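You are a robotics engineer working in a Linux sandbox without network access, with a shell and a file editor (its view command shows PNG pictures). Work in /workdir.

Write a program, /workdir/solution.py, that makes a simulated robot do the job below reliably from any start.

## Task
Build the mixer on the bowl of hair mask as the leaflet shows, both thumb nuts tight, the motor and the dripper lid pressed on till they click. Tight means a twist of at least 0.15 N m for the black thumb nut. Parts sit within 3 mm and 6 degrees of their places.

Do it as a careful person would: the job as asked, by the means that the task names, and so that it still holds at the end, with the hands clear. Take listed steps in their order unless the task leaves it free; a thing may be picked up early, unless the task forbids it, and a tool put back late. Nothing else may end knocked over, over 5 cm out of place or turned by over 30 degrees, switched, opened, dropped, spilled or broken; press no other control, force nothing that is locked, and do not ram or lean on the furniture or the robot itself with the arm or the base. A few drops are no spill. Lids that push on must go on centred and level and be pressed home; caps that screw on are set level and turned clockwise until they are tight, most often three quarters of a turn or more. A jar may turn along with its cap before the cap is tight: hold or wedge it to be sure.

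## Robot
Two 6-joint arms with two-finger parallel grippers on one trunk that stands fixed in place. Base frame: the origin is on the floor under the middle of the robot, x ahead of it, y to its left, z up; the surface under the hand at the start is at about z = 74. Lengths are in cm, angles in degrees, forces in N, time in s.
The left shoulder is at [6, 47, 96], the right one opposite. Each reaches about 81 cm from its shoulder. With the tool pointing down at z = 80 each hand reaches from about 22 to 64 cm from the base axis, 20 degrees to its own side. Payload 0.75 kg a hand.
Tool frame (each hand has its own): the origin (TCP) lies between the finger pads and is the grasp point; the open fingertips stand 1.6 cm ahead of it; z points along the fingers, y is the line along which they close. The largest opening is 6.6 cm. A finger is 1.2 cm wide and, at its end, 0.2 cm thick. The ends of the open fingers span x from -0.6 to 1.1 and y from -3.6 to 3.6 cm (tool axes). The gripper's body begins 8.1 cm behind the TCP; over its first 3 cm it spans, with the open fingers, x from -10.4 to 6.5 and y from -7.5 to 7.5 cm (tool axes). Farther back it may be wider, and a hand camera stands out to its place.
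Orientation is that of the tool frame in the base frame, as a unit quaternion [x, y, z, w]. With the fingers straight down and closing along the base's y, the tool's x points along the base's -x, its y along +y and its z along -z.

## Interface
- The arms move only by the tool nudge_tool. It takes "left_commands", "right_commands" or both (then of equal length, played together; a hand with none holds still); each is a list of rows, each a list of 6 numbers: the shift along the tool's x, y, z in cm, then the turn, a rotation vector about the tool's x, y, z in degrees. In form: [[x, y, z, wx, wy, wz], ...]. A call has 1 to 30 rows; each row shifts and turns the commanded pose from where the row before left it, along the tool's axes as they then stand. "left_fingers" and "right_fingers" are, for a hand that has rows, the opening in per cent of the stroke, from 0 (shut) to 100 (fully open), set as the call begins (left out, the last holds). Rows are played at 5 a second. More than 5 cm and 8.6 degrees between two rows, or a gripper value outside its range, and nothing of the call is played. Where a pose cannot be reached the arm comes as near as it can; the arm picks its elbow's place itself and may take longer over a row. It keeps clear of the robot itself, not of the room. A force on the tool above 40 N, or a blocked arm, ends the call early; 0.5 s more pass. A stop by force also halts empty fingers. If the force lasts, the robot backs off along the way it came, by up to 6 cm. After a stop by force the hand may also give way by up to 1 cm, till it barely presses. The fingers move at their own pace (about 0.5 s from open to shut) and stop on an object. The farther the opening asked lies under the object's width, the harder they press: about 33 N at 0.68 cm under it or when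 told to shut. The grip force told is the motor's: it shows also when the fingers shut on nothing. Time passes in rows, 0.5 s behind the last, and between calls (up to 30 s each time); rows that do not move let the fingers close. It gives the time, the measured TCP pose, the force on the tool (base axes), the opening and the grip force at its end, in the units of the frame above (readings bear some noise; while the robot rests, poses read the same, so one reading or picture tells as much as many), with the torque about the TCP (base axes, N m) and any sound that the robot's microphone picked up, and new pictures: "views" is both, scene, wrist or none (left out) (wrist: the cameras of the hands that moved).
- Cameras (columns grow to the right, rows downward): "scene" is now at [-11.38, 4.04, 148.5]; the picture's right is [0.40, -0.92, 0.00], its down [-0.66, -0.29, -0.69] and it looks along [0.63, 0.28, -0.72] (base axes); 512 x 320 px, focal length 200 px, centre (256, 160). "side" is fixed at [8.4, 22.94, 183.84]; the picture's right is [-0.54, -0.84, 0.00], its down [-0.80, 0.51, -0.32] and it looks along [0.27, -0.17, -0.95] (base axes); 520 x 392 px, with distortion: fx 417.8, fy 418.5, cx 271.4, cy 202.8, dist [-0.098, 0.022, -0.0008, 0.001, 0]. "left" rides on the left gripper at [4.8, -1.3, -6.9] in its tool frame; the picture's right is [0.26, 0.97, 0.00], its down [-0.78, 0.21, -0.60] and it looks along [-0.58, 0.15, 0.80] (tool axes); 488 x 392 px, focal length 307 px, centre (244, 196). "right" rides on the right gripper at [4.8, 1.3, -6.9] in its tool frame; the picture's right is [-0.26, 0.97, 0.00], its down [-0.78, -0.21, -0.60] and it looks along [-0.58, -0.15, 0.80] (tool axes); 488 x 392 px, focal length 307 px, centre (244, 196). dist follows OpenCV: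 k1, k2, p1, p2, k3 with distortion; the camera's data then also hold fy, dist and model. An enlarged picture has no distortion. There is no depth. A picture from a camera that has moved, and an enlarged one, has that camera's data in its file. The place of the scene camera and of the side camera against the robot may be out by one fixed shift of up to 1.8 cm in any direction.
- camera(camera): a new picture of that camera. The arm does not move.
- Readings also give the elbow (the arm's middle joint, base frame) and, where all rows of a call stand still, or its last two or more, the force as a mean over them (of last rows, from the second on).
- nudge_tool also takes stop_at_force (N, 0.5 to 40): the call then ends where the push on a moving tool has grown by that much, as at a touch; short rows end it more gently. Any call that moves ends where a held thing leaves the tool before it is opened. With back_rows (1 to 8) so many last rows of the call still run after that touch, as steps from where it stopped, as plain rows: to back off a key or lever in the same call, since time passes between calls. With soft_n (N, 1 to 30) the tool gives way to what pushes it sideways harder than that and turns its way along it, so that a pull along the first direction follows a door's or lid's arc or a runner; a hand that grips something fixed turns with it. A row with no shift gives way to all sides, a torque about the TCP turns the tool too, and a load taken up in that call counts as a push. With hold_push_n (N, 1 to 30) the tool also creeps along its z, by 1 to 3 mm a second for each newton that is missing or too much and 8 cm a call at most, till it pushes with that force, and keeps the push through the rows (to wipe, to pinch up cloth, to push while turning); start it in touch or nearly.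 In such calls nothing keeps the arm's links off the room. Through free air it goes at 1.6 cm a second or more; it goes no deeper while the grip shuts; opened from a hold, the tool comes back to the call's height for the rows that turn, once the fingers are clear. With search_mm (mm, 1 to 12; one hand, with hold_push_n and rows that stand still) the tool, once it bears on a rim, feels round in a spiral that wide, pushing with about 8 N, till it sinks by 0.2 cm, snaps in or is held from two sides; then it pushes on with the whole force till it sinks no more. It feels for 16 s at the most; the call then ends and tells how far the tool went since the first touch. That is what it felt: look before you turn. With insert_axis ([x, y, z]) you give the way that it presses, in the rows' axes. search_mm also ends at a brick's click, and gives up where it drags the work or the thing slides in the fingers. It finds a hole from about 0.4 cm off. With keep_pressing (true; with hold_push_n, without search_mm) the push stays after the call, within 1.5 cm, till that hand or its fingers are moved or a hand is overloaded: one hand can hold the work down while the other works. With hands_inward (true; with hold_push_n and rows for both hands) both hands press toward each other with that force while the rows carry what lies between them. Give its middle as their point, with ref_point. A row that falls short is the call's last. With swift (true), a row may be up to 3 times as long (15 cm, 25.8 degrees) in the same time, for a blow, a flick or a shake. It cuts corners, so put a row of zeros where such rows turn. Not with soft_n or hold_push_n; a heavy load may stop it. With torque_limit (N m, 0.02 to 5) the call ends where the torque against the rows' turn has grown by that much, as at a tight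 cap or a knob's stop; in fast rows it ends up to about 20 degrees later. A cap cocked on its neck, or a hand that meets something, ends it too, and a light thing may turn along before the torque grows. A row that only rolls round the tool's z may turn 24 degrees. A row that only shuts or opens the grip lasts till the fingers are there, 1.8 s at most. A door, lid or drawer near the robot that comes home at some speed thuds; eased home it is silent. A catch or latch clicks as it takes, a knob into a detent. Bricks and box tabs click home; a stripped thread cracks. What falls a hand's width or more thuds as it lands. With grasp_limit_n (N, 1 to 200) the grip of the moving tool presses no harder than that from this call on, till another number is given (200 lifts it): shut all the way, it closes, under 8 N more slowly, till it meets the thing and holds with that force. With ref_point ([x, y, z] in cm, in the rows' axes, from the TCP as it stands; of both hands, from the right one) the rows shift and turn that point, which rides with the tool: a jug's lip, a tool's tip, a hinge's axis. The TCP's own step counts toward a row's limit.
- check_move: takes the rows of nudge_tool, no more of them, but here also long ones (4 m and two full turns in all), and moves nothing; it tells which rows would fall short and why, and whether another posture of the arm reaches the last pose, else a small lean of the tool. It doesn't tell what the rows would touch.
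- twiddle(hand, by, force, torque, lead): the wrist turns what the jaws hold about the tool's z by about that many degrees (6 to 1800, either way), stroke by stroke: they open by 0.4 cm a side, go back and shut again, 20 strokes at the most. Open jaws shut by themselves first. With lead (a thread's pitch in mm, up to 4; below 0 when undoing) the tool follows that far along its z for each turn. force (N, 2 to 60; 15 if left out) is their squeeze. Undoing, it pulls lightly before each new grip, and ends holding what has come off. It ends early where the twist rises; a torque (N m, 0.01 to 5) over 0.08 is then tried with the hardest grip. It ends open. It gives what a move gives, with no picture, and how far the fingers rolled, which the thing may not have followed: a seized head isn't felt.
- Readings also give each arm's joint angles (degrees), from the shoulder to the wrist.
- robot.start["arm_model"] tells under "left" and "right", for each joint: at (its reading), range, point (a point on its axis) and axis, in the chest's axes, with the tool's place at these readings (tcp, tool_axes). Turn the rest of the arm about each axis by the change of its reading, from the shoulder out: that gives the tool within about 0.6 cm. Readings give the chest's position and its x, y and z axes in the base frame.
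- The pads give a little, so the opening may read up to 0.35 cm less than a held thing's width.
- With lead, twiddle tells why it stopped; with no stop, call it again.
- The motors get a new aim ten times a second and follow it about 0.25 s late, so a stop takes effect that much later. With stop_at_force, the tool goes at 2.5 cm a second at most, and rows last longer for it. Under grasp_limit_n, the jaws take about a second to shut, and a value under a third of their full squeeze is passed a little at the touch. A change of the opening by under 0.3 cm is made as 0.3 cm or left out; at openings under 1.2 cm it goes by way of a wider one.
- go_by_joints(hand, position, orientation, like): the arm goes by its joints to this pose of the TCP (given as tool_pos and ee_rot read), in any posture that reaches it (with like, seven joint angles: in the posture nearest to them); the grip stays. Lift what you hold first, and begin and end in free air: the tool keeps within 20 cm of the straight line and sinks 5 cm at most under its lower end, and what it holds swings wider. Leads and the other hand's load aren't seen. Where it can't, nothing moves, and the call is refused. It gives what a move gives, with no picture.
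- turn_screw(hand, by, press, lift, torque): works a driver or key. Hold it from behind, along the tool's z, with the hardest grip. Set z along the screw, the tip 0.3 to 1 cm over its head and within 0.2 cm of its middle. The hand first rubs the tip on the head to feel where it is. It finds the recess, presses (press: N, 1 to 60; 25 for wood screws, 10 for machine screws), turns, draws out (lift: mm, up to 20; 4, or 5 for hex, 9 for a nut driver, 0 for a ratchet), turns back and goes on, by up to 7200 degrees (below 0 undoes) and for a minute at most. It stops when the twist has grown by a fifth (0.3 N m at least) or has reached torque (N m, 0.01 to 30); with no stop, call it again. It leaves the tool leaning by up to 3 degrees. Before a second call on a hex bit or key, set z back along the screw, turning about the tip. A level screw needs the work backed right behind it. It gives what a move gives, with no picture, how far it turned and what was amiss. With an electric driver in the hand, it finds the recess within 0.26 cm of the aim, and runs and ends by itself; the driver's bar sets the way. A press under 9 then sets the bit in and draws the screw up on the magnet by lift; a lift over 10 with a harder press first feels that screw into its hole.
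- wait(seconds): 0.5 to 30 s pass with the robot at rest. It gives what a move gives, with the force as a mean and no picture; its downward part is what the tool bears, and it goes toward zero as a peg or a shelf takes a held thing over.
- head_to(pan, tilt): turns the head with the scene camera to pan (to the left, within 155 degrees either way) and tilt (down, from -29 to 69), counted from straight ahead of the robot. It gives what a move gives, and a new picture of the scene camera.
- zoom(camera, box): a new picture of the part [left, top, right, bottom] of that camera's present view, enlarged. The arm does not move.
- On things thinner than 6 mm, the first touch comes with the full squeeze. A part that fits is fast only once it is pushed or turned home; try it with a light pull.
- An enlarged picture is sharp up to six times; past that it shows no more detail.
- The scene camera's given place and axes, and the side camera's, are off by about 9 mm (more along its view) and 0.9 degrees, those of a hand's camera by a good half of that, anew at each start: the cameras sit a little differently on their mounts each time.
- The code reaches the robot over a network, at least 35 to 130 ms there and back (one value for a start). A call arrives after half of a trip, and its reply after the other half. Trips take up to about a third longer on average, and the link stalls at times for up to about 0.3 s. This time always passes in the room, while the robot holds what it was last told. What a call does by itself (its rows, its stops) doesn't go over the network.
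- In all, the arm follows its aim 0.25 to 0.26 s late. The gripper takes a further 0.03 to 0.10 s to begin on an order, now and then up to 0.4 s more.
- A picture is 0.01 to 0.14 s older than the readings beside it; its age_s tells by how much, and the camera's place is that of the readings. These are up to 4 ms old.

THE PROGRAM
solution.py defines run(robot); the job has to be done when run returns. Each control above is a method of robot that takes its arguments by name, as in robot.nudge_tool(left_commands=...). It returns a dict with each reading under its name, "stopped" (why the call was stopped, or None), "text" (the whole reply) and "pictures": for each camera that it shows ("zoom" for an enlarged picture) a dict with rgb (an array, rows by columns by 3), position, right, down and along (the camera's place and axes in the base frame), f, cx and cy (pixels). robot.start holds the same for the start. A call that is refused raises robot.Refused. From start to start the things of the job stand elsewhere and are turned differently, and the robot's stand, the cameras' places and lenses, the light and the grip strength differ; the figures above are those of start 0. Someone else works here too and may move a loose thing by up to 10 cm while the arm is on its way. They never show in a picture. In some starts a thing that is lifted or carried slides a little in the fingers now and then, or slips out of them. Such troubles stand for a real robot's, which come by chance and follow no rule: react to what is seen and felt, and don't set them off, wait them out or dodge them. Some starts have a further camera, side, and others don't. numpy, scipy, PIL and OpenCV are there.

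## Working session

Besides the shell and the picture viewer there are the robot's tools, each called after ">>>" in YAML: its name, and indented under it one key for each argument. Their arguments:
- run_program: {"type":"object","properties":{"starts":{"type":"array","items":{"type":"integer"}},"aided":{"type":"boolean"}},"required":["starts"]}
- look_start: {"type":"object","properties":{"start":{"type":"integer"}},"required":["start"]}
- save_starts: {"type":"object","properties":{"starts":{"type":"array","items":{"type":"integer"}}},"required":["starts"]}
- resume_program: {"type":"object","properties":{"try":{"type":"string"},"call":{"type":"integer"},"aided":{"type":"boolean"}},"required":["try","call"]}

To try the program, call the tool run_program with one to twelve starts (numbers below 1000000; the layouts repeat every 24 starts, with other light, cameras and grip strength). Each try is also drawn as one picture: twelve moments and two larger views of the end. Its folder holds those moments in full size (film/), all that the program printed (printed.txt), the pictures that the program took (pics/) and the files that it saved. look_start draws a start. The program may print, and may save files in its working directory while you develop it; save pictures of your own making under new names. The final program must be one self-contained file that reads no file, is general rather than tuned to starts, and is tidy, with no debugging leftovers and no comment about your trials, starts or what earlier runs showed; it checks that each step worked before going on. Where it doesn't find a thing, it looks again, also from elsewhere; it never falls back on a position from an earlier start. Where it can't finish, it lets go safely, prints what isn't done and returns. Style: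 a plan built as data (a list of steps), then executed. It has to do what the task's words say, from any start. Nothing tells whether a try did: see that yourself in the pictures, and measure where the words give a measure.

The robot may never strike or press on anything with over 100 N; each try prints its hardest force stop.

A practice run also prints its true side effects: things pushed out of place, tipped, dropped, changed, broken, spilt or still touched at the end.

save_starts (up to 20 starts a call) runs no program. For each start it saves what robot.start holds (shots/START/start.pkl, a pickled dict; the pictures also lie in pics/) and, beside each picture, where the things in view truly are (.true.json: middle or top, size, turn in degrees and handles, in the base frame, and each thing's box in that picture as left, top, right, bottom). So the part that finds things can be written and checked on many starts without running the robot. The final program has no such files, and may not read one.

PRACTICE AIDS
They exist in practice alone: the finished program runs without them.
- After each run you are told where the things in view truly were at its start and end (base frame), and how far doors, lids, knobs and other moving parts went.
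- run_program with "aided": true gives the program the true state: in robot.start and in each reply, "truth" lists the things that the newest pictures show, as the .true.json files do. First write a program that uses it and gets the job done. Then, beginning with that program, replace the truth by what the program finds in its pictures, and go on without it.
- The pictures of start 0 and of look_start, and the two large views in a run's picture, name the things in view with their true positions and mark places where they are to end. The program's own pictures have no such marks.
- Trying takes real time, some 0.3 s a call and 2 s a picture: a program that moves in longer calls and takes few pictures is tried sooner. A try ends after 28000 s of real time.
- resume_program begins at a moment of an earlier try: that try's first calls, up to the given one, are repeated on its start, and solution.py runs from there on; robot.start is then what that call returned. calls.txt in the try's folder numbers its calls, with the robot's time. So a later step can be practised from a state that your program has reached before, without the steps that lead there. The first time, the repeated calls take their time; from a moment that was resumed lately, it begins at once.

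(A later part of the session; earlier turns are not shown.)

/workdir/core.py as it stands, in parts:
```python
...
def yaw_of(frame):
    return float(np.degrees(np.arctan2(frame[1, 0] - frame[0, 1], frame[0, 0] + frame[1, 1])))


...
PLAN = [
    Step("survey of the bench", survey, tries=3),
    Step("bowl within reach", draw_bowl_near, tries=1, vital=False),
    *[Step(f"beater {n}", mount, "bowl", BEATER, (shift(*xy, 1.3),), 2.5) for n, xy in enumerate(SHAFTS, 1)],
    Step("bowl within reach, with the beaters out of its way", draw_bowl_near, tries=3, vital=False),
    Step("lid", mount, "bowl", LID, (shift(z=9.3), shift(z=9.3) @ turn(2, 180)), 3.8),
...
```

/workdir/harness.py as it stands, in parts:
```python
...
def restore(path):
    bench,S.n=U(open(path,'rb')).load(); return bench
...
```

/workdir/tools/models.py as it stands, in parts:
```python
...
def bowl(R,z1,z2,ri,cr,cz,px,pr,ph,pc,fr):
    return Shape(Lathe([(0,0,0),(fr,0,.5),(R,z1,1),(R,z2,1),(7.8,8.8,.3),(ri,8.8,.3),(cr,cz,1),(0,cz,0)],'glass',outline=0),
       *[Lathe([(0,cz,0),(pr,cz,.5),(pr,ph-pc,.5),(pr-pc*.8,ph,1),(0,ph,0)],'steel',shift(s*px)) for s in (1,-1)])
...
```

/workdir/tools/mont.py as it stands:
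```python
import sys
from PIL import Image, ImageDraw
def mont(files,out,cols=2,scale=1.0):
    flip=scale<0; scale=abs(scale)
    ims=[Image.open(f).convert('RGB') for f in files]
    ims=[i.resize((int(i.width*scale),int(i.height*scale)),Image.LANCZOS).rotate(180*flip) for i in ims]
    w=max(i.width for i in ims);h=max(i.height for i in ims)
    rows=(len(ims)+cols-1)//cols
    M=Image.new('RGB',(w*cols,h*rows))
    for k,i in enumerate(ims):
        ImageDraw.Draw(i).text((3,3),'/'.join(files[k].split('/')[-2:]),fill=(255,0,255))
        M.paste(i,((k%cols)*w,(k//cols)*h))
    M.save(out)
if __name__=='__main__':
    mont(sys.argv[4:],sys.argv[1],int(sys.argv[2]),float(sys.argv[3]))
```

View /workdir/runs/040_start31/film.png

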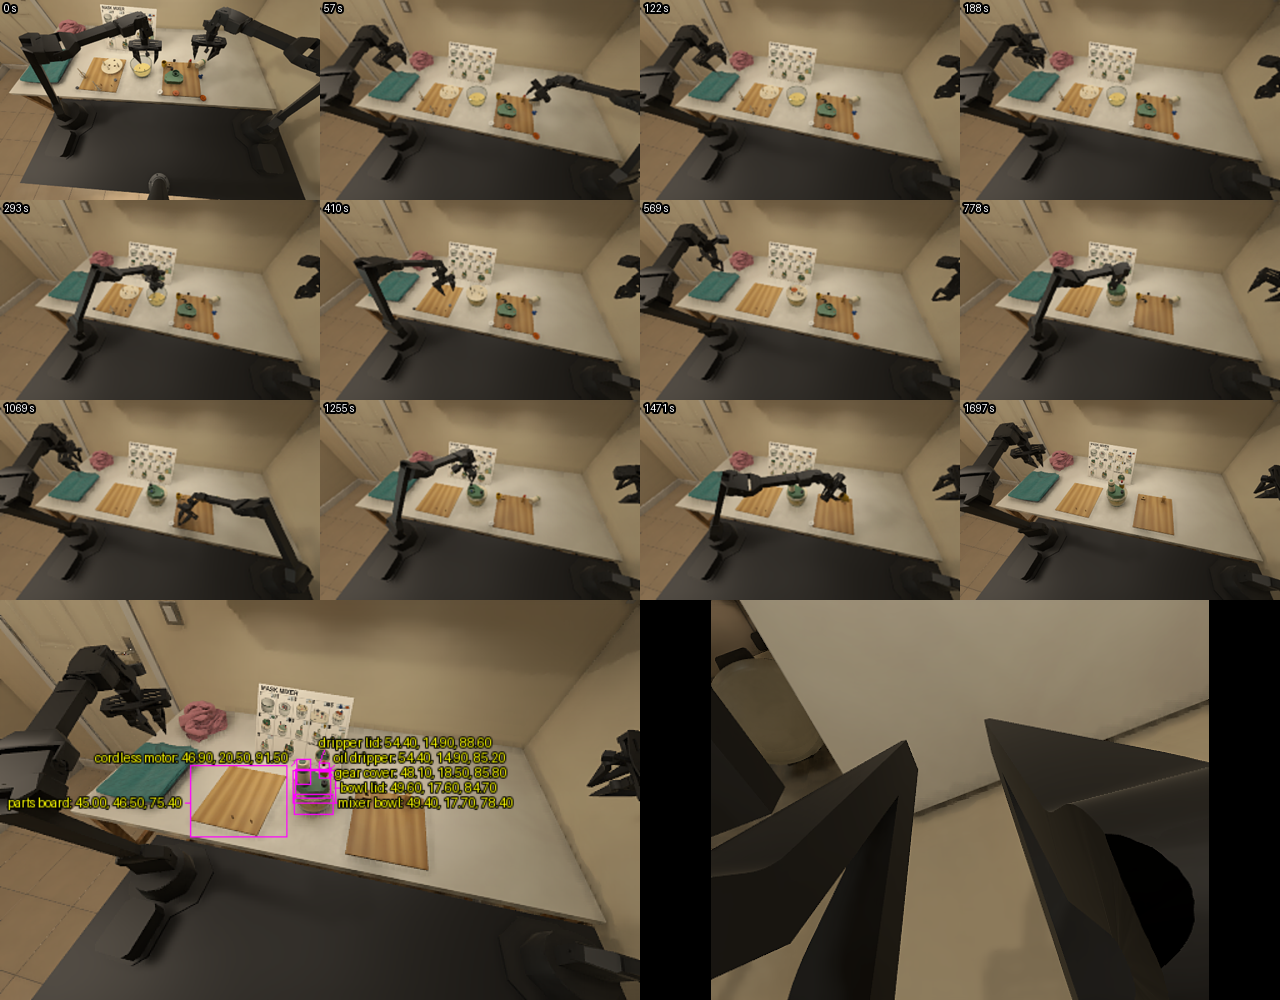

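```bash
cd /workdir; for s in 24 26 28 31; do echo "=== $s"; grep CHECKPOINT runs/040_start$s/log.txt | tail -1; grep -v "m fingers" runs/040_start$s/log.txt | grep -B9 MISHAP | cut -c1-190 | head -$([ $s = 24 ] && echo 62 || echo 44); done
```

```text
=== 24
 952 CHECKPOINT motor clicked call 952 real 3059 cpu 234 robot 1631.7
  60 CHECKPOINT bowl within reach call 60 real 279 cpu 77 robot 182.1
  60 STEP beater 1
  60  travel left [28. 29. 73. 13. 84. 29.] short -0.5
  62   m l bowl score 0.69 seen 509 step [-0.01  0.03  0.03 -0.11 -0.11  0.07] chi 1 true [ 0.7  -0.36  0.05] tilt 0.1/0
  62  travel left [ 17.   7. 110.   3.  78.  19.] short -0.4
  64   spot lid [51.29 39.35 77.53] tilt 0 true [ 0.79 -0.35  0.03] 0 [0.59 0.59 0.23]
  64   spot beater MISSING [0.23 0.22 0.19]
  64   spot beater [35.65 37.13 80.  ] tilt 0 true [ 0.65 -0.27  0.  ] 0 [0.37 0.37 0.18]
  64   spot beater MISSING [0.24 0.24 0.22]
  64 MISHAP beater 1: the beater is not where it was thought to be
--
 422 FIT left orange gear 1 pitch 0
 423   settle [-0.05 -0.08  0.04 -0.11 -0.12 -0.07]
 424   m l orange gear score 0.53 seen 352 step [-0.01  0.01  0.03 -0.05  0.07 -0.06] chi 0 true [ 0.77 -0.28  0.09] tilt 0.6/1
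 425   m FAIL l lid score 0.16 seen 85 step [ 0.04  0.07  0.    0.06 -0.02  0.11] chi 2 true [ 0.69 -0.36  0.08] tilt 0.3/0
 425   m FAIL l lid score 0.24 seen 87 step [-0.13  0.23 -0.01 -1.07 -1.38 -1.38] chi 16 true [ 0.69 -0.36  0.08] tilt 0.3/0
 425   m FAIL l lid score 0.23 seen 87 step [-0.14  0.23 -0.02 -1.21 -1.5  -1.39] chi 5 true [ 0.69 -0.36  0.08] tilt 0.3/0
 425   m FAIL l lid score 0.23 seen 87 step [-0.14  0.23 -0.02 -1.26 -1.58 -1.36] chi 2 true [ 0.69 -0.36  0.08] tilt 0.3/0
 425   m l beater score 0.61 seen 45 step [-0.03  0.11  0.01  0.39  0.16  0.86] chi 0 true [ 0.71 -0.23  0.11] tilt 0.3/1
 425   m l bush score 0.64 seen 104 step [ 0.07 -0.04 -0.04 -0.58 -0.37 -2.4 ] chi 1 true [ 0.8  -0.36  0.11] tilt 0.7/0
 425 MISHAP orange gear 1: the lid is not where it was thought to be
--
 428 FIT left orange gear 1 pitch 0
 429   settle [ 0.1  -0.01 -0.01  0.21  0.24 -0.14]
 430   m l orange gear score 0.54 seen 352 step [-0.    0.    0.01 -0.01 -0.   -0.06] chi 0 true [ 0.69 -0.32  0.16] tilt 0.3/0
 431   m FAIL l lid score 0.21 seen 84 step [-0.11  0.15  0.01 -0.99 -1.18  0.36] chi 13 true [ 0.67 -0.31  0.06] tilt 0.6/0
 431   m FAIL l lid score 0.22 seen 87 step [-0.15  0.2   0.01 -1.35 -1.52 -0.05] chi 7 true [ 0.67 -0.31  0.06] tilt 0.6/0
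 431   m FAIL l lid score 0.22 seen 84 step [-0.14  0.23  0.01 -1.58 -1.46 -0.45] chi 4 true [ 0.67 -0.31  0.06] tilt 0.6/0
 431   m FAIL l lid score 0.21 seen 68 step [ 0.11 -0.13  0.03  1.43  0.69 -8.9 ] chi 1 true [ 0.67 -0.31  0.06] tilt 0.6/0
 431   m l beater score 0.57 seen 44 step [ -0.04   0.08  -0.     0.92   0.44 -10.37] chi 1 true [ 0.68 -0.2   0.1 ] tilt 1.0/1
 431   m l bush score 0.63 seen 90 step [ 0.03  0.01  0.04 -0.37 -0.12 -5.25] chi 0 true [ 0.79 -0.37  0.12] tilt 0.2/0
 431 MISHAP orange gear 1: the lid is not where it was thought to be
--
 434 FIT left orange gear 1 pitch 0
 435   settle [ 0.04 -0.03 -0.12  0.02 -0.03 -0.04]
 436   m l orange gear score 0.50 seen 352 step [-0.    0.   -0.    0.04  0.06 -0.07] chi 0 true [ 0.8  -0.33  0.09] tilt 0.0/0
 437   m FAIL l lid score 0.25 seen 145 step [ 0.66 -0.14  0.04 -0.28  0.04 17.02] chi 5 true [ 0.1  -0.17  0.06] tilt 0.2/0
 437   m FAIL l lid score 0.20 seen 142 step [ 0.5  -0.08 -0.04 -1.28 -1.47 17.61] chi 5 true [ 0.1  -0.17  0.06] tilt 0.2/0
 437   m FAIL l lid score 0.17 seen 94 step [ 0.39 -0.01 -0.06 -1.39 -2.59 -3.49] chi 6 true [ 0.1  -0.17  0.06] tilt 0.2/0
 437   m FAIL l lid score 0.17 seen 95 step [ 0.4   0.   -0.06 -1.49 -2.58 -3.51] chi 3 true [ 0.1  -0.17  0.06] tilt 0.2/0
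 437   m l beater score 0.59 seen 45 step [-0.06 -0.05  0.08 -0.58  0.81 10.28] chi 1 true [ 0.62 -0.29  0.18] tilt 0.6/1
 437   m l bush score 0.63 seen 88 step [ 0.05  0.03 -0.06 -0.36 -0.86 -4.53] chi 0 true [ 0.82 -0.38  0.16] tilt 1.1/0
 437 MISHAP orange gear 1: the lid is not where it was thought to be
--
 960   m FAIL r dripper score 0.24 seen 177 step [  0.22  -0.05   0.16   1.97 -19.4    0.5 ] chi 9 true [ 2.4  -0.58  0.01] tilt 179.8/0
 960   m FAIL r dripper score 0.26 seen 212 step [-1.44  0.68  1.55 -0.92  1.52  1.22] chi 28 true [ 2.4  -0.58  0.01] tilt 179.8/0
 960   m r dripper score 0.71 seen 200 step [ 0.02 -0.   -0.05 -0.    0.    0.  ] chi 0 true [ 0.83 -0.45 -0.04] tilt 0.4/0
 960   m r dripper score 0.69 seen 199 step [-0.05  0.06 -0.03  0.29  0.1  -1.83] chi 3 true [ 0.77 -0.44  0.07] tilt 0.4/0
 960 IDENT dripper [58.57  1.76 77.17] tilt 0 true [ 0.77 -0.44  0.07] 0
 960 PICK left dripper pitch 30 w 3.8 at [58.57  1.76 77.17]
 960  travel right [ -5. -15. 100.   0.  85.  78.] short -0.3
 961  travel left [40. 56. 49.  3. 47. -6.] short 0.6
 963   m l dripper score 0.49 seen 258 step [ 0.16  0.01 -0.13 -0.2  -0.02  8.3 ] chi 6 true [ 0.84 -0.38  0.04] tilt 0.4/0
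 963 MISHAP dripper: the dripper lies otherwise than it seemed
--
 972   m FAIL r dripper score 0.22 seen 178 step [  0.31  -0.12   0.1    1.55 -22.06   1.46] chi 11 true [ 2.44 -0.63  0.02] tilt 179.4/0
 972   m FAIL r dripper score 0.26 seen 211 step [-1.46  0.77  1.51 -1.04  0.81  1.01] chi 29 true [ 2.44 -0.63  0.02] tilt 179.4/0
 972   m r dripper score 0.70 seen 201 step [ 0.02 -0.   -0.05  0.   -0.    0.  ] chi 0 true [ 0.83 -0.44 -0.03] tilt 0.4/0
 972   m r dripper score 0.69 seen 199 step [-0.04  0.06 -0.01  0.28  0.15  1.25] chi 3 true [ 0.78 -0.42  0.06] tilt 0.3/0
 972 IDENT dripper [58.58  1.78 77.16] tilt 0 true [ 0.78 -0.42  0.06] 0
 972 PICK left dripper pitch 30 w 3.8 at [58.58  1.78 77.16]
 972  travel right [ -5. -15. 100.   0.  85.  79.] short -0.3
=== 26
 585 CHECKPOINT thumb nut 1 tight call 585 real 1740 cpu 168 robot 1010.1
  58 CHECKPOINT bowl within reach call 58 real 280 cpu 79 robot 176.8
  58 STEP beater 1
  58  travel left [49. 29. 72.  0. 76. 77.] short -0.5
  60   m l bowl score 0.68 seen 541 step [-0.02  0.05 -0.03 -0.08 -0.03 -0.25] chi 1 true [-0.63  0.5   0.01] tilt 0.2/0
  60  travel left [-19.   9. 108.   6.  73.  67.] short -0.4
  62   spot bush [44.12 56.1  75.5 ] tilt 0 true [-1.18  0.7   0.  ] 0 [0.7  0.7  0.49]
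  62   spot beater MISSING [0.22 0.2  0.18]
  62   spot beater [34.32 56.45 80.  ] tilt 0 true [-1.38  0.45  0.  ] 0 [0.46 0.46 0.19]
  62   spot beater MISSING [0.26 0.26 0.22]
  62 MISHAP beater 1: the beater is not where it was thought to be
--
 288 IDENT orange gear [ 37.23 -11.3   75.62] tilt 0 true [-0.27  0.1   0.02] 0
 288 PICK left orange gear pitch 30 w 1.8 at [ 37.23 -11.3   75.62]
 288  travel right [ -5. -15. 100.   0.  85. -46.] short -0.3
 289  travel left [ 66.  51.  63. -14.  35.  25.] short -0.2
 290   moved cordless motor [50.0, -28.1, 77.0] 142.0 -> [49.7, -27.9, 77.0] 144.0
 291   m FAIL l orange gear score 0.01 seen 461 step [-0.   -0.04  0.03 -0.13 -0.01  0.36] chi 1 true [-1.27  5.4   0.02] tilt 0.4/0
 291   m FAIL l orange gear score 0.01 seen 461 step [-0.05 -0.1   0.02  0.13  0.08 -0.69] chi 0 true [-1.27  5.4   0.02] tilt 0.4/0
 291   m FAIL l orange gear score 0.09 seen 249 step [-1.4  -2.48  0.06  0.24  0.47 -1.26] chi 8 true [-1.27  5.4   0.02] tilt 0.4/0
 291   m FAIL l orange gear score 0.02 seen 459 step [ 0.07 -0.25 -0.12  0.43  0.52 -0.88] chi 0 true [-1.27  5.4   0.02] tilt 0.4/0
 291 MISHAP orange gear 1: the orange gear is not where it was thought to be
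--
 650   m l thumb nut score 0.50 seen 81 step [-0.1   0.05 -0.05  0.7  -0.44 -0.  ] chi 14 true [-0.37  0.23  0.1 ] tilt 1.4/0
 650  travel left [  32.   40.   50.    8.   99. -120.] short -0.5
 652   m FAIL l thumb nut score 0.21 seen 179 step [-0.56  0.35 -2.16  2.9  -0.64 -0.65] chi 30 true [ 2.55 10.91  0.46] tilt 1.9/0
 652   m FAIL l thumb nut score 0.20 seen 178 step [-0.58  0.35 -2.17  2.82  0.02 -0.11] chi 28 true [ 2.55 10.91  0.46] tilt 1.9/0
 652   m FAIL l thumb nut score 0.21 seen 179 step [-0.58  0.35 -2.19  2.77 -0.22  0.59] chi 23 true [ 2.55 10.91  0.46] tilt 1.9/0
 652   m FAIL l thumb nut score 0.21 seen 180 step [-0.6   0.34 -2.22  2.73  0.29 -1.97] chi 17 true [ 2.55 10.91  0.46] tilt 1.9/0
 652   m l bowl score 0.43 seen 155 step [ 0.19  0.    0.08 -0.64 -0.64  1.19] chi 0 true [-0.28  0.42  0.97] tilt 0.4/0
 652   m l lid score 0.59 seen 134 step [-0.14 -0.14 -0.1   2.56  0.52 -1.65] chi 10 true [-0.5   0.12  0.04] tilt 0.4/0
 652   m l cover score 0.61 seen 163 step [-0.04 -0.09 -0.13  0.11 -0.57 -0.27] chi 8 true [-0.5   0.23 -0.06] tilt 0.5/0
 652 MISHAP thumb nut 2: the thumb nut is not where it was thought to be
--
 671   spot thumb nut [54.39 -0.42 75.09] tilt 87 true [-0.31  0.38 -0.01] 90 [0.52 0.5  0.36]
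 672  travel right [  52.   53.   44.  -25.   67. -122.] short -0.0
 674   m r thumb nut score 0.67 seen 236 step [ 0.    0.03 -0.05  0.    0.03 -0.01] chi 0 true [-0.3   0.44 -0.04] tilt 87.5/90
 674   m r thumb nut score 0.51 seen 250 step [ 0.01 -0.06 -0.18  3.31 -0.62  1.34] chi 19 true [-0.32  0.34  0.09] tilt 87.2/90
 674   m FAIL r thumb nut score 0.31 seen 242 step [  0.04   0.55  -1.15 -21.05   1.71  -1.73] chi 10 true [-0.32  0.31 -0.09] tilt 0.8/90
 674   m FAIL r thumb nut score 0.25 seen 208 step [  0.12  -0.18  -0.46 -13.81  -6.64  -3.58] chi 5 true [-0.32  0.31 -0.09] tilt 0.8/90
 674   m r thumb nut score 0.67 seen 236 step [ 0.    0.03 -0.05  0.    0.03 -0.01] chi 0 true [-0.3   0.44 -0.04] tilt 87.5/90
 674   m r thumb nut score 0.51 seen 250 step [ 0.01 -0.06 -0.18  3.31 -0.62  1.34] chi 19 true [-0.32  0.34  0.09] tilt 87.2/90
 674 IDENT thumb nut [54.38 -0.46 75.19] tilt 87 true [-0.32  0.34  0.09] 90
 674 MISHAP thumb nut 2: no way to take the thumb nut
--
=== 28
1022 CHECKPOINT drip pin call 1022 real 3143 cpu 253 robot 1773.8
  58  travel left [32. 44. 46. 13. 94. 58.] short -0.5
  60   m l bowl score 0.73 seen 488 step [ 0.01  0.02 -0.04 -0.1   0.03 -0.22] chi 1 true [0.13 0.23 0.01] tilt 0.1/0
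  60  travel left [-11.  29.  76.   6.  88.  43.] short -0.4
  62   spot bush MISSING []
  62   spot bush [42.01 54.52 75.67] tilt 19 true [-0.19  0.32  0.17] 0 [0.6  0.6  0.47]
  62   spot beater MISSING [0.19 0.17 0.16]
  62   spot beater [48.54 54.28 80.  ] tilt 0 true [-0.06  0.28  0.  ] 0 [0.41 0.41 0.17]
  62   spot bush [31.58 56.13 75.1 ] tilt 90 true [-0.02  0.13  0.1 ] 90 [0.44 0.43 0.43]
  62   spot beater MISSING [0.15 0.1  0.09]
  62 MISHAP beater 1: the beater is not where it was thought to be
--
 123 PICK left beater pitch 0 w 0.6 at [39.19 47.11 80.02]
 123  travel left [  1.   8. 120.  -2.  52.   3.] short -0.3
 125   m l beater score 0.39 seen 174 step [ 0.02  0.   -0.03  0.17 -0.05 -0.82] chi 2 true [0.   0.21 0.01] tilt 0.1/0
 127   settle [ 0.05 -0.05  0.07  0.   -0.15 -0.06]
 129   fingers left 0 -> 0.46 32.7
 131   m FAIL l beater score 0.29 seen 148 step [ 0.04  0.    0.04  0.3  -0.22 -0.18] chi 0 true [0.03 0.16 0.04] tilt 0.6/1
 131   m FAIL l beater score 0.29 seen 148 step [ 0.04  0.    0.04  0.3  -0.23 -0.2 ] chi 0 true [0.03 0.16 0.04] tilt 0.6/1
 131   m FAIL l beater score 0.29 seen 148 step [ 0.04  0.    0.04  0.3  -0.23 -0.2 ] chi 0 true [0.03 0.16 0.04] tilt 0.6/1
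 131   m FAIL l beater score 0.29 seen 148 step [ 0.04  0.    0.04  0.3  -0.23 -0.2 ] chi 0 true [0.03 0.16 0.04] tilt 0.6/1
 131 MISHAP beater 2: the beater can't be made out in the hand
--
 200   m l bush score 0.77 seen 219 step [-0.   -0.    0.   -0.83 -2.46  0.51] chi 1 true [0.01 0.18 0.  ] tilt 2.6/0
 200   m l bush score 0.68 seen 228 step [-0.03  0.04 -0.05  0.79  1.29 -5.01] chi 14 true [-0.01  0.19  0.03] tilt 1.3/0
 200 IDENT bush [42.19 54.39 75.53] tilt 1 true [-0.01  0.19  0.03] 0
 200 PICK left bush pitch 0 w 2.2 at [42.19 54.39 75.53]
 200  travel left [-11.  20. 116.  -1.  44. -20.] short -0.2
 202   m FAIL l bush score 0.01 seen 251 step [-0.   -0.02 -0.02 -0.02  0.04  0.1 ] chi 0 true [4.09 8.59 0.03] tilt 1.3/0
 202   m FAIL l bush score 0.03 seen 253 step [ 0.3   0.4  -0.18 -0.02  0.04  0.33] chi 4 true [4.09 8.59 0.03] tilt 1.3/0
 202   m FAIL l bush score 0.10 seen 74 step [ 2.77  2.74  0.01  0.3  -0.41  2.55] chi 14 true [4.09 8.59 0.03] tilt 1.3/0
 202   m FAIL l bush score 0.08 seen 86 step [ 2.56  2.72  0.08 -0.67 -0.07 -6.15] chi 3 true [4.09 8.59 0.03] tilt 1.3/0
 202 MISHAP bush 1: the bush is not where it was thought to be
--
 496   m l cover score 0.44 seen 227 step [ 0.08  0.05 -0.02  0.14 -0.15 -0.  ] chi 3 true [ 0.11  0.29 -0.02] tilt 0.2/0
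 498   settle [-0.01 -0.02 -0.08 -0.29  0.   -0.07]
 500   moved gear cover [42.0, -6.7, 77.2] 180.0 -> [42.2, -6.4, 77.2] 180.0
 500   fingers left 0 -> 5.07 32.7
 501   moved gear cover [42.2, -6.4, 77.2] 180.0 -> [41.9, -6.0, 78.9] 180.0
 502   m FAIL l cover score 0.29 seen 176 step [ 0.01 -0.    0.06  0.35  0.54 -0.42] chi 0 true [ 0.14  0.26 -0.07] tilt 1.7/2
 502   m FAIL l cover score 0.29 seen 176 step [ 0.01 -0.    0.06  0.35  0.54 -0.42] chi 0 true [ 0.14  0.26 -0.07] tilt 1.7/2
 502   m FAIL l cover score 0.30 seen 176 step [ 0.   -0.    0.06  0.34  0.54 -0.41] chi 0 true [ 0.14  0.26 -0.07] tilt 1.7/2
 502   m FAIL l cover score 0.29 seen 176 step [ 0.01 -0.    0.06  0.35  0.54 -0.42] chi 0 true [ 0.14  0.26 -0.07] tilt 1.7/2
 502 MISHAP cover: the cover can't be made out in the hand
--
=== 31
1011 CHECKPOINT drip pin call 1011 real 2993 cpu 205 robot 1692.0
  59 STEP bowl within reach
  59 CHECKPOINT bowl within reach call 59 real 287 cpu 77 robot 187.9
  59 STEP beater 1
  59  travel left [26. 33. 67. 12. 86. -8.] short -0.5
  61   m l bowl score 0.75 seen 507 step [-0.    0.07  0.01 -0.18 -0.1   0.05] chi 3 true [0.35 0.35 0.05] tilt 0.0/0
  61  travel left [-21.  15.  99.   3.  80.   4.] short -0.4
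  63   spot beater MISSING [0.22 0.19 0.19]
  63   spot beater [39.64 58.87 80.  ] tilt 0 true [-0.06  0.27  0.  ] 0 [0.42 0.42 0.18]
  63   spot beater MISSING [0.29 0.2  0.19]
  63 MISHAP beater 1: the beater is not where it was thought to be
--
1004   sink to 0.23 at 0.63 aside [0. 0.] off [ 0.16 -0.08  0.   -0.36 -0.45  0.07] F [2.7, -1.9, 5.4] gap 1.32
1005   sink to -0.20 at 0.11 aside [0. 0.] off [ 0.11 -0.05  0.   -0.2  -0.37  0.  ] F [-5.7, 3.4, 1.7] gap 1.32
1006   sink to -0.25 at 0.08 aside [0. 0.] off [ 0.05 -0.02  0.   -0.15 -0.15 -0.01] F [-0.3, 0.3, 3.0] gap 1.32
1008   fingers left 2.5 -> 2.52 0.1
1010   m l dripper lid score 0.76 seen 220 step [ 0.   -0.    0.02  0.04 -0.05 -0.01] chi 0 true [0.26 0.64 0.06] tilt 0.2/0
1011   m l drip pin score 0.82 seen 74 step [ 0.02  0.02 -0.25  0.03 -0.37  0.06] chi 2 true [0.35 0.63 0.07] tilt 0.5/0
1011 SEAT drip pin [0.01 0.01 0.43]
1011 CHECKPOINT drip pin call 1011 real 2993 cpu 205 robot 1692.0
1011  travel left [-20. -15. 100.   0.  85.   5.] short -0.4
1012 MISHAP The mixer is built.
```

```bash
cd /workdir && ls runs/040_start24/m | grep -e 0064 -e 0425; python3 tools/mont.py v/a.png 4 1 runs/040_start24/m/0425_lid.jpg runs/040_start28/m/0131_beater.jpg runs/040_start28/m/0502_cover.jpg runs/040_start24/m/0064_miss_beater.jpg; for s in 24 28 31; do echo == $s; sed -n '/STEP lid square/,/CHECKPOINT lid square/p' runs/040_start$s/log.txt | cut -c1-170; done
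```

```text
0064_miss_beater.jpg
0425_beater.jpg
0425_bush.jpg
0425_lid.jpg
== 24
 884 STEP lid square on the bowl
 885  travel left [ 36.  20.  75.   1.  71. 128.] short -0.2
 887   m l cover score 0.69 seen 255 step [ 0.    0.03  0.   -0.36 -0.43  0.06] chi 4 true [ 0.74 -0.44  0.01] tilt 0.3/0
 887   m l lid score 0.39 seen 194 step [-0.02 -0.   -0.03  0.07  0.41  0.03] chi 4 true [ 0.8  -0.35  0.13] tilt 0.6/0
 887   m l thumb nut score 0.53 seen 160 step [ 0.    0.   -0.01  0.01  0.13  0.04] chi 0 true [ 0.76 -0.43  0.11] tilt 0.6/0
 887   m l thumb nut score 0.68 seen 164 step [ 0.   -0.03  0.15 -0.21  0.12 -0.03] chi 1 true [ 0.75 -0.41  0.11] tilt 0.6/0
 887  travel left [ 42.  43.  52. -16.  89. -76.] short -0.2
 890   m l cover score 0.51 seen 192 step [ 0.08  0.03 -0.02 -0.32 -0.23  0.07] chi 5 true [ 0.8  -0.42  0.01] tilt 0.1/0
 892   settle [ 0.04 -0.03 -0.2   0.16  0.03  0.13]
 894   fingers left 0 -> 5.06 30.8
 895   moved mixer bowl [46.6, 19.0, 78.4] -99.0 -> [46.6, 18.7, 78.4] -97.0
 896   settle [-0.01  0.14  0.27  0.36  0.11 -0.59]
 897   fingers left 6.2 -> 6.15 0.0
 898  travel left [ 41.  28.  63. -16.  89. -75.] short -0.2
 900   m l cover score 0.64 seen 253 step [ 0.02  0.25  0.1  -0.34 -2.47 -1.29] chi 4 true [ 0.78 -0.44 -0.04] tilt 0.1/0
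 900   m l lid score 0.36 seen 136 step [-0.03  0.01  0.    0.04  0.15  0.03] chi 1 true [ 0.78 -0.41  0.11] tilt 0.6/0
 900   m l thumb nut score 0.66 seen 139 step [ 0.01 -0.   -0.02  0.14  0.31  0.07] chi 1 true [ 0.8  -0.38  0.08] tilt 0.4/0
 900   m l thumb nut score 0.50 seen 138 step [ 0.02  0.    0.04  0.01 -0.08 -0.04] chi 1 true [ 0.83 -0.4   0.09] tilt 0.5/0
 900 CHECKPOINT lid square on the bowl call 900 real 2938 cpu 228 robot 1551.6
== 28
 789 STEP lid square on the bowl
 790  travel left [ 39.  23.  71.   0.  72. 124.] short -0.2
 792   m l cover score 0.66 seen 244 step [-0.25  0.2  -0.05  0.31  0.18 -4.21] chi 18 true [-0.1   0.38 -0.04] tilt 0.3/0
 792   m l lid score 0.42 seen 147 step [-0.01  0.03 -0.05 -0.21 -0.2  -0.63] chi 4 true [-0.08  0.36  0.07] tilt 0.3/0
 792   m l thumb nut score 0.64 seen 179 step [-0.    0.01 -0.01  0.01  0.06  0.03] chi 0 true [-0.09  0.41  0.04] tilt 0.5/0
 792   m l thumb nut score 0.60 seen 167 step [-0.06  0.04 -0.03  0.02 -0.05 -0.06] chi 2 true [-0.08  0.37  0.01] tilt 0.1/0
 792  travel left [ 44.  15. 104. -28.  39.  47.] short -0.2
 794   m l cover score 0.50 seen 238 step [ 0.08 -0.02 -0.04 -0.08 -0.    0.03] chi 1 true [-0.08  0.4  -0.03] tilt 0.5/0
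 796   settle [-0.08 -0.    0.12 -0.15  0.02 -0.02]
 798   fingers left 0 -> 5.07 33.1
 800   settle [-0.17 -0.08  0.18 -0.38 -0.27  0.38]
 801   fingers left 6.2 -> 6.17 0.1
 802  travel left [33. 22. 72. 11. 79. 57.] short -0.2
 804   m l cover score 0.67 seen 264 step [-0.06 -0.05 -0.13 -0.8  -0.35  0.21] chi 2 true [-0.1   0.39 -0.03] tilt 0.3/0
 804   m FAIL l lid score 0.31 seen 180 step [-0.02 -0.01 -0.06  0.04 -0.52 -0.05] chi 5 true [-0.08  0.41  0.08] tilt 0.3/0
 804   m l thumb nut score 0.68 seen 161 step [-0.01  0.01 -0.02 -0.05  0.08  0.15] chi 0 true [-0.1   0.4   0.06] tilt 0.4/0
 804   m l thumb nut score 0.64 seen 177 step [-0.02  0.01  0.04 -0.1   0.03 -0.02] chi 0 true [-0.    0.36  0.  ] tilt 0.1/0
 804 CHECKPOINT lid square on the bowl call 804 real 2663 cpu 226 robot 1427.9
== 31
 744 STEP lid square on the bowl
 745  travel left [ 36.  19.  77.   1.  70. 122.] short -0.2
 747   m l cover score 0.76 seen 250 step [-0.06  0.1  -0.02  0.25  0.17 -1.56] chi 4 true [0.31 0.55 0.01] tilt 0.5/0
 747   m l lid score 0.57 seen 164 step [-0.01  0.01 -0.06 -0.34 -0.14 -0.37] chi 4 true [0.29 0.46 0.14] tilt 0.1/0
 747   m l thumb nut score 0.73 seen 177 step [-0.02 -0.01  0.13 -0.11  0.03  0.05] chi 1 true [0.25 0.57 0.11] tilt 0.1/0
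 747   m l thumb nut score 0.68 seen 147 step [-0.02  0.02 -0.04 -0.04 -0.02 -0.02] chi 0 true [0.36 0.43 0.1 ] tilt 0.2/0
 747  travel left [ 41.  13. 107. -30.  38.  52.] short -0.2
 749   m l cover score 0.58 seen 212 step [ 0.09  0.02 -0.08  0.18 -0.15  0.06] chi 3 true [ 0.31  0.59 -0.01] tilt 0.6/0
 751   settle [ 0.01  0.01  0.13 -0.05 -0.15  0.04]
 753   fingers left 0 -> 5.04 33.3
 755   settle [ 0.09 -0.08  0.07  0.32  0.19 -0.94]
 756   fingers left 6.2 -> 6.16 0.1
 757  travel left [30. 20. 77. 11. 77. 55.] short -0.2
 759   m l cover score 0.72 seen 281 step [ 0.04 -0.13  0.04  0.27 -0.15 -1.37] chi 2 true [ 0.3   0.56 -0.06] tilt 0.5/0
 759   m l lid score 0.48 seen 189 step [ 0.01  0.01  0.01  0.12 -0.24 -0.31] chi 1 true [0.3  0.56 0.07] tilt 0.2/0
 759   m l thumb nut score 0.77 seen 162 step [-0.08  0.    0.11 -0.08  0.14  0.09] chi 1 true [0.27 0.6  0.02] tilt 0.1/0
 759   m l thumb nut score 0.70 seen 180 step [-0.01 -0.    0.09  0.   -0.04  0.01] chi 0 true [0.31 0.52 0.08] tilt 0.2/0
 759 CHECKPOINT lid square on the bowl call 759 real 2479 cpu 184 robot 1300.0
```

View /workdir/v/a.png

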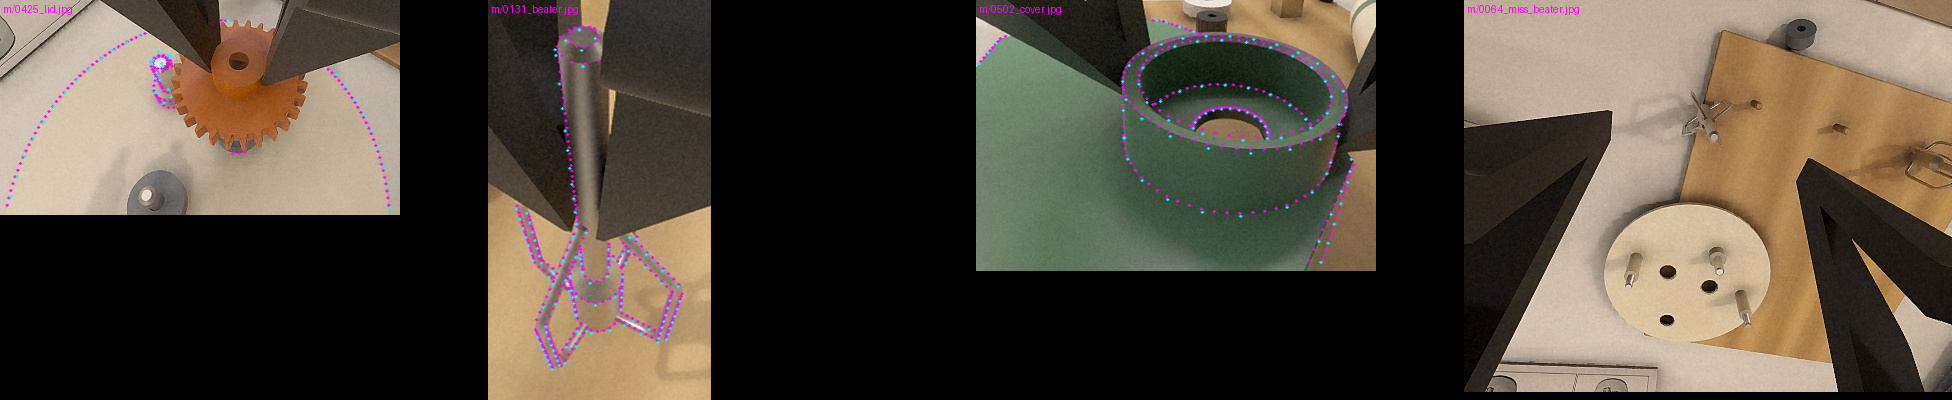

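```bash
cd /workdir && cat > /tmp/b.py <<'E'
import sys; sys.path.insert(0,'/workdir')
from harness import *
for s in (24,28,31):
    print(s)
    for st in PLAN:
        f=f'/workdir/runs/040_start{s}/ck/{st.name}.pkl'
        if os.path.exists(f) and st.name in('beater 1','beater 2','lid','bush 2','blue gear','cover','thumb nut 1 tight','thumb nut 2 tight','thumb nut 1 still tight','lid square on the bowl','motor','drip pin'):
            b=restore(f); sl=b.bowl.slot
            print('  %-26s bowl %.1f +-%.1f'%(st.name,yaw_of(b.bowl.frame),np.sqrt(b.belief.cov[sl,sl][5,5])),'lid %.1f'%yaw_of(b.fitted['lid'].frame) if 'lid' in b.fitted else '')
E
python3 /tmp/b.py; grep -v "m fingers" runs/040_start26/log.txt | sed -n '/STEP thumb nut 2$/,/MISHAP/p' | sed -n '1,200p' | cut -c1-200 | grep -v "^ *[0-9]*  travel" | head -60
```

```text
24
  beater 1                   bowl 81.0 +-0.4 
  beater 2                   bowl 81.0 +-1.0 
  lid                        bowl 81.3 +-1.3 lid -98.6
  bush 2                     bowl 81.5 +-0.5 lid -98.1
  blue gear                  bowl 83.4 +-0.6 lid -98.3
  cover                      bowl 83.7 +-0.6 lid -98.4
  thumb nut 1 tight          bowl 84.5 +-3.6 lid -98.2
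  thumb nut 2 tight          bowl 82.8 +-18.1 lid -102.2
  thumb nut 1 still tight    bowl 82.7 +-4.8 lid -107.1
  lid square on the bowl     bowl 79.2 +-2.4 lid -101.2
  motor                      bowl 79.2 +-2.3 lid -101.5
28
  beater 1                   bowl 76.4 +-0.4 
  beater 2                   bowl 76.4 +-1.0 
  lid                        bowl 76.9 +-1.3 lid 78.7
  bush 2                     bowl 76.4 +-0.6 lid 79.5
  blue gear                  bowl 77.1 +-0.5 lid 78.9
  cover                      bowl 77.4 +-0.5 lid 79.3
  thumb nut 1 tight          bowl 77.2 +-3.6 lid 78.7
  thumb nut 2 tight          bowl 79.8 +-2.8 lid 74.0
  thumb nut 1 still tight    bowl 79.5 +-2.6 lid 68.9
  lid square on the bowl     bowl 73.3 +-1.7 lid 73.7
  motor                      bowl 73.3 +-1.7 lid 74.0
  drip pin                   bowl 73.0 +-2.3 lid 72.2
31
  beater 1                   bowl 66.9 +-0.4 
  beater 2                   bowl 67.4 +-1.0 
  lid                        bowl 67.6 +-1.3 lid 67.2
  bush 2                     bowl 67.6 +-0.5 lid 67.1
  blue gear                  bowl 67.6 +-0.5 lid 66.9
  cover                      bowl 67.7 +-0.5 lid 67.1
  thumb nut 1 tight          bowl 67.6 +-0.5 lid 65.0
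  thumb nut 2 tight          bowl 67.7 +-0.5 lid 58.3
  thumb nut 1 still tight    bowl 67.7 +-0.5 lid 56.1
  lid square on the bowl     bowl 63.1 +-0.5 lid 61.6
  motor                      bowl 63.1 +-0.5 lid 61.5
  drip pin                   bowl 63.1 +-0.5 lid 61.5
 585 STEP thumb nut 2
 588   m l lid score 0.52 seen 175 step [-0.07  0.05  0.02 -0.03 -0.32  2.16] chi 11 true [-0.64  0.16  0.05] tilt 0.4/0
 588   m l cover score 0.60 seen 296 step [ 0.03 -0.04 -0.07 -0.14 -0.06  0.23] chi 4 true [-0.65  0.23 -0.05] tilt 1.0/0
 588   m l thumb nut score 0.56 seen 164 step [-0.02 -0.03  0.01  0.17  0.07 -0.02] chi 1 true [-0.53  0.12 -0.06] tilt 0.6/0
 591   spot motor [ 49.54 -27.56  77.06] tilt 89 true [-0.16  0.34  0.06] 89 [0.64 0.64 0.24]
 591   spot thumb nut [ 42.78 -30.73  75.  ] tilt 0 true [-0.12  0.17  0.  ] 0 [0.66 0.66 0.41]
 594   m r thumb nut score 0.64 seen 203 step [-0.01 -0.04 -0.18  0.29 -0.61  0.13] chi 0 true [-0.08  0.24 -0.06] tilt 0.7/0
 594   m r thumb nut score 0.68 seen 230 step [ 0.11 -0.02 -0.09 -0.28  0.55  7.42] chi 3 true [-0.09  0.26  0.01] tilt 0.1/0
 594   m FAIL r thumb nut score 0.25 seen 338 step [ 0.04  0.16  0.57  2.84 -1.39  0.05] chi 3 true [-0.15  0.02  0.  ] tilt 180.0/0
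 594   m FAIL r thumb nut score 0.27 seen 309 step [ 0.11  0.25  0.69 -3.07 -4.36  0.05] chi 7 true [-0.15  0.02  0.  ] tilt 180.0/0
 594   m FAIL r thumb nut score 0.20 seen 249 step [ 0.11 -0.28  0.16 -5.51 -8.29 -3.82] chi 2 true [-0.29  0.44  0.23] tilt 99.2/0
 594   m FAIL r thumb nut score 0.30 seen 314 step [-0.07 -0.06  0.17  4.7   6.3   8.13] chi 2 true [-0.29  0.44  0.23] tilt 99.2/0
 594   m r thumb nut score 0.64 seen 203 step [-0.01 -0.04 -0.18  0.29 -0.61  0.13] chi 0 true [-0.08  0.24 -0.06] tilt 0.7/0
 594   m r thumb nut score 0.68 seen 230 step [ 0.11 -0.02 -0.09 -0.28  0.55  7.42] chi 3 true [-0.09  0.26  0.01] tilt 0.1/0
 594 IDENT thumb nut [ 42.81 -30.64  75.01] tilt 0 true [-0.09  0.26  0.01] 0
 594 PICK right thumb nut pitch 0 w 2.18 at [ 42.81 -30.64  75.01]
 596   m r thumb nut score 0.48 seen 214 step [ 0.02  0.02 -0.04  0.41  0.29  1.54] chi 3 true [-0.07  0.28  0.01] tilt 0.4/0
 598   settle [-0.02 -0.04 -0.04  0.03 -0.2   0.07]
 600   fingers right 0 -> 2.05 28.9
 602   m r thumb nut score 0.49 seen 228 step [ 0.04 -0.    0.01 -0.78  0.05 -0.05] chi 0 true [-0.04  0.27  0.05] tilt 0.9/1
 602 STAGE right [33.  -3.5 74.8]
 604   m r thumb nut score 0.51 seen 230 step [ 0.01  0.   -0.02 -0.14  0.1   0.  ] chi 0 true [-0.41  0.12 -0.02] tilt 0.5/1
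 607   settle [ 0.   -0.01 -0.29 -0.18  0.09  0.06]
 609   fingers right 3.2 -> 3.17 0.0
 612   spot thumb nut [32.96 -3.4  75.8 ] tilt 0 true [-0.44  0.2   0.  ] 0 [0.61 0.61 0.37]
 615   m r thumb nut score 0.62 seen 215 step [-0.01 -0.01  0.03 -0.12  0.12 -0.06] chi 0 true [-0.45  0.19  0.01] tilt 0.2/0
 615   m r thumb nut score 0.66 seen 234 step [ 0.02  0.02 -0.07  0.17 -0.48 -6.62] chi 2 true [-0.43  0.2  -0.04] tilt 0.3/0
 615   m FAIL r thumb nut score 0.29 seen 328 step [-0.26 -0.27  0.81  0.32 -0.37  0.03] chi 4 true [-0.19  0.46  0.  ] tilt 180.0/0
 615   m FAIL r thumb nut score 0.28 seen 328 step [-0.29 -0.2   0.63  1.21 -0.56 -0.04] chi 4 true [-0.19  0.46  0.  ] tilt 180.0/0
 615   m FAIL r thumb nut score 0.21 seen 250 step [0.07 0.29 0.01 5.14 5.43 6.13] chi 2 true [-0.28 -0.    0.25] tilt 100.7/0
 615   m FAIL r thumb nut score 0.27 seen 339 step [ 0.07 -0.08  0.17 -0.01  0.03  0.14] chi 0 true [-0.28 -0.    0.25] tilt 100.7/0
 615   m r thumb nut score 0.62 seen 215 step [-0.01 -0.01  0.03 -0.12  0.12 -0.06] chi 0 true [-0.45  0.19  0.01] tilt 0.2/0
 615   m r thumb nut score 0.66 seen 234 step [ 0.02  0.02 -0.07  0.17 -0.48 -6.62] chi 2 true [-0.43  0.2  -0.04] tilt 0.3/0
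 615 IDENT thumb nut [32.97 -3.4  75.76] tilt 0 true [-0.43  0.2  -0.04] 0
 615 PICK left thumb nut pitch 0 w 2.18 at [32.97 -3.4  75.76]
 618   m l thumb nut score 0.60 seen 211 step [  0.03  -0.02  -0.06   0.41   0.12 -10.99] chi 2 true [-0.41  0.21 -0.04] tilt 0.4/0
 620   settle [0.01 0.   0.01 0.03 0.05 0.02]
 622   fingers left 0 -> 2.08 29.3
 624   m l thumb nut score 0.57 seen 213 step [-0.02  0.02 -0.06  0.07  0.14 -0.01] chi 0 true [-0.41  0.15 -0.06] tilt 1.4/1
 626 FIT left thumb nut 2 pitch 0
 627   settle [ 0.03 -0.03  0.    0.03 -0.05 -0.1 ]
 628   m l thumb nut score 0.54 seen 210 step [-0.01  0.03 -0.05  0.72 -0.5  -0.04] chi 2 true [-0.79  0.22 -0.04] tilt 1.2/0
 629   m l lid score 0.51 seen 95 step [-0.09  0.02 -0.08  0.13  0.23  0.37] chi 4 true [-0.69  0.18  0.04] tilt 0.3/0
 629   m l cover score 0.70 seen 70 step [-0.02 -0.01 -0.14 -0.27 -0.21 -0.08] chi 6 true [-0.7   0.27 -0.09] tilt 1.0/0
 633   settle [ 0.04  0.02 -0.23  0.08  0.19  0.02]
 637   settle [ 0.01  0.03 -0.03  0.02  0.09 -0.14]
 638   press 7 F [7.8, -6.2, 14.1] at [ 0.16 -0.07  0.1  -0.38 -0.61 -0.13]
 639   roll 311 at 155 T 0.05 F 15 ('l lid', [42.8, 13.0, 84.7], -106.0, 0) ('b nut', [44.4, 17.9, 88.4], 18.0, 1) ('b nut', [41.6, 7.6, 87.6], 92.0, 0)
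 640    ! nudge_tool  ['heard: thud']
 641   fingers left 3.6 -> 3.6 0.0
 643   m l lid score 0.39 seen 96 step [-0.08 -0.04 -0.02  0.11  0.19 -0.27] chi 4 true [-0.65  0.16  0.02] tilt 0.3/0
 644   m FAIL l thumb nut score 0.16 seen 209 step [ 0.18  0.02  0.22 -0.18  2.12 -0.16] chi 2 true [ 2.43 10.72  0.6 ] tilt 0.3/0
 644   m FAIL l thumb nut score 0.16 seen 209 step [ 0.24  0.    0.33 -0.46  1.18 -0.48] chi 2 true [ 2.43 10.72  0.6 ] tilt 0.3/0
 644   m FAIL l thumb nut score 0.16 seen 209 step [ 0.25  0.    0.35 -0.42  1.25 -1.01] chi 1 true [ 2.43 10.72  0.6 ] tilt 0.3/0
 644   m FAIL l thumb nut score 0.15 seen 190 step [-0.51  0.21 -0.92  3.49 14.64  1.07] chi 36 true [ 2.43 10.72  0.6 ] tilt 0.3/0
 646   m FAIL l thumb nut score 0.23 seen 166 step [ 1.28 -6.19  1.5  -4.9   6.32 -1.82] chi 25 true [ 2.43 10.72  0.6 ] tilt 0.3/0
 646   m FAIL l thumb nut score 0.23 seen 165 step [ 1.28 -6.21  1.46 -5.36  6.05 -2.94] chi 25 true [ 2.43 10.72  0.6 ] tilt 0.3/0
 646   m FAIL l thumb nut score 0.23 seen 165 step [ 1.27 -6.15  1.54 -4.77  7.12 -4.77] chi 23 true [ 2.43 10.72  0.6 ] tilt 0.3/0
 646   m FAIL l thumb nut score 0.24 seen 165 step [ 1.29 -6.22  1.47 -5.74  5.95  0.4 ] chi 18 true [ 2.43 10.72  0.6 ] tilt 0.3/0
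 646   m l lid score 0.49 seen 188 step [ 0.02 -0.03  0.05 -0.08 -0.42 -0.2 ] chi 0 true [-0.63  0.13  0.06] tilt 0.6/0
```

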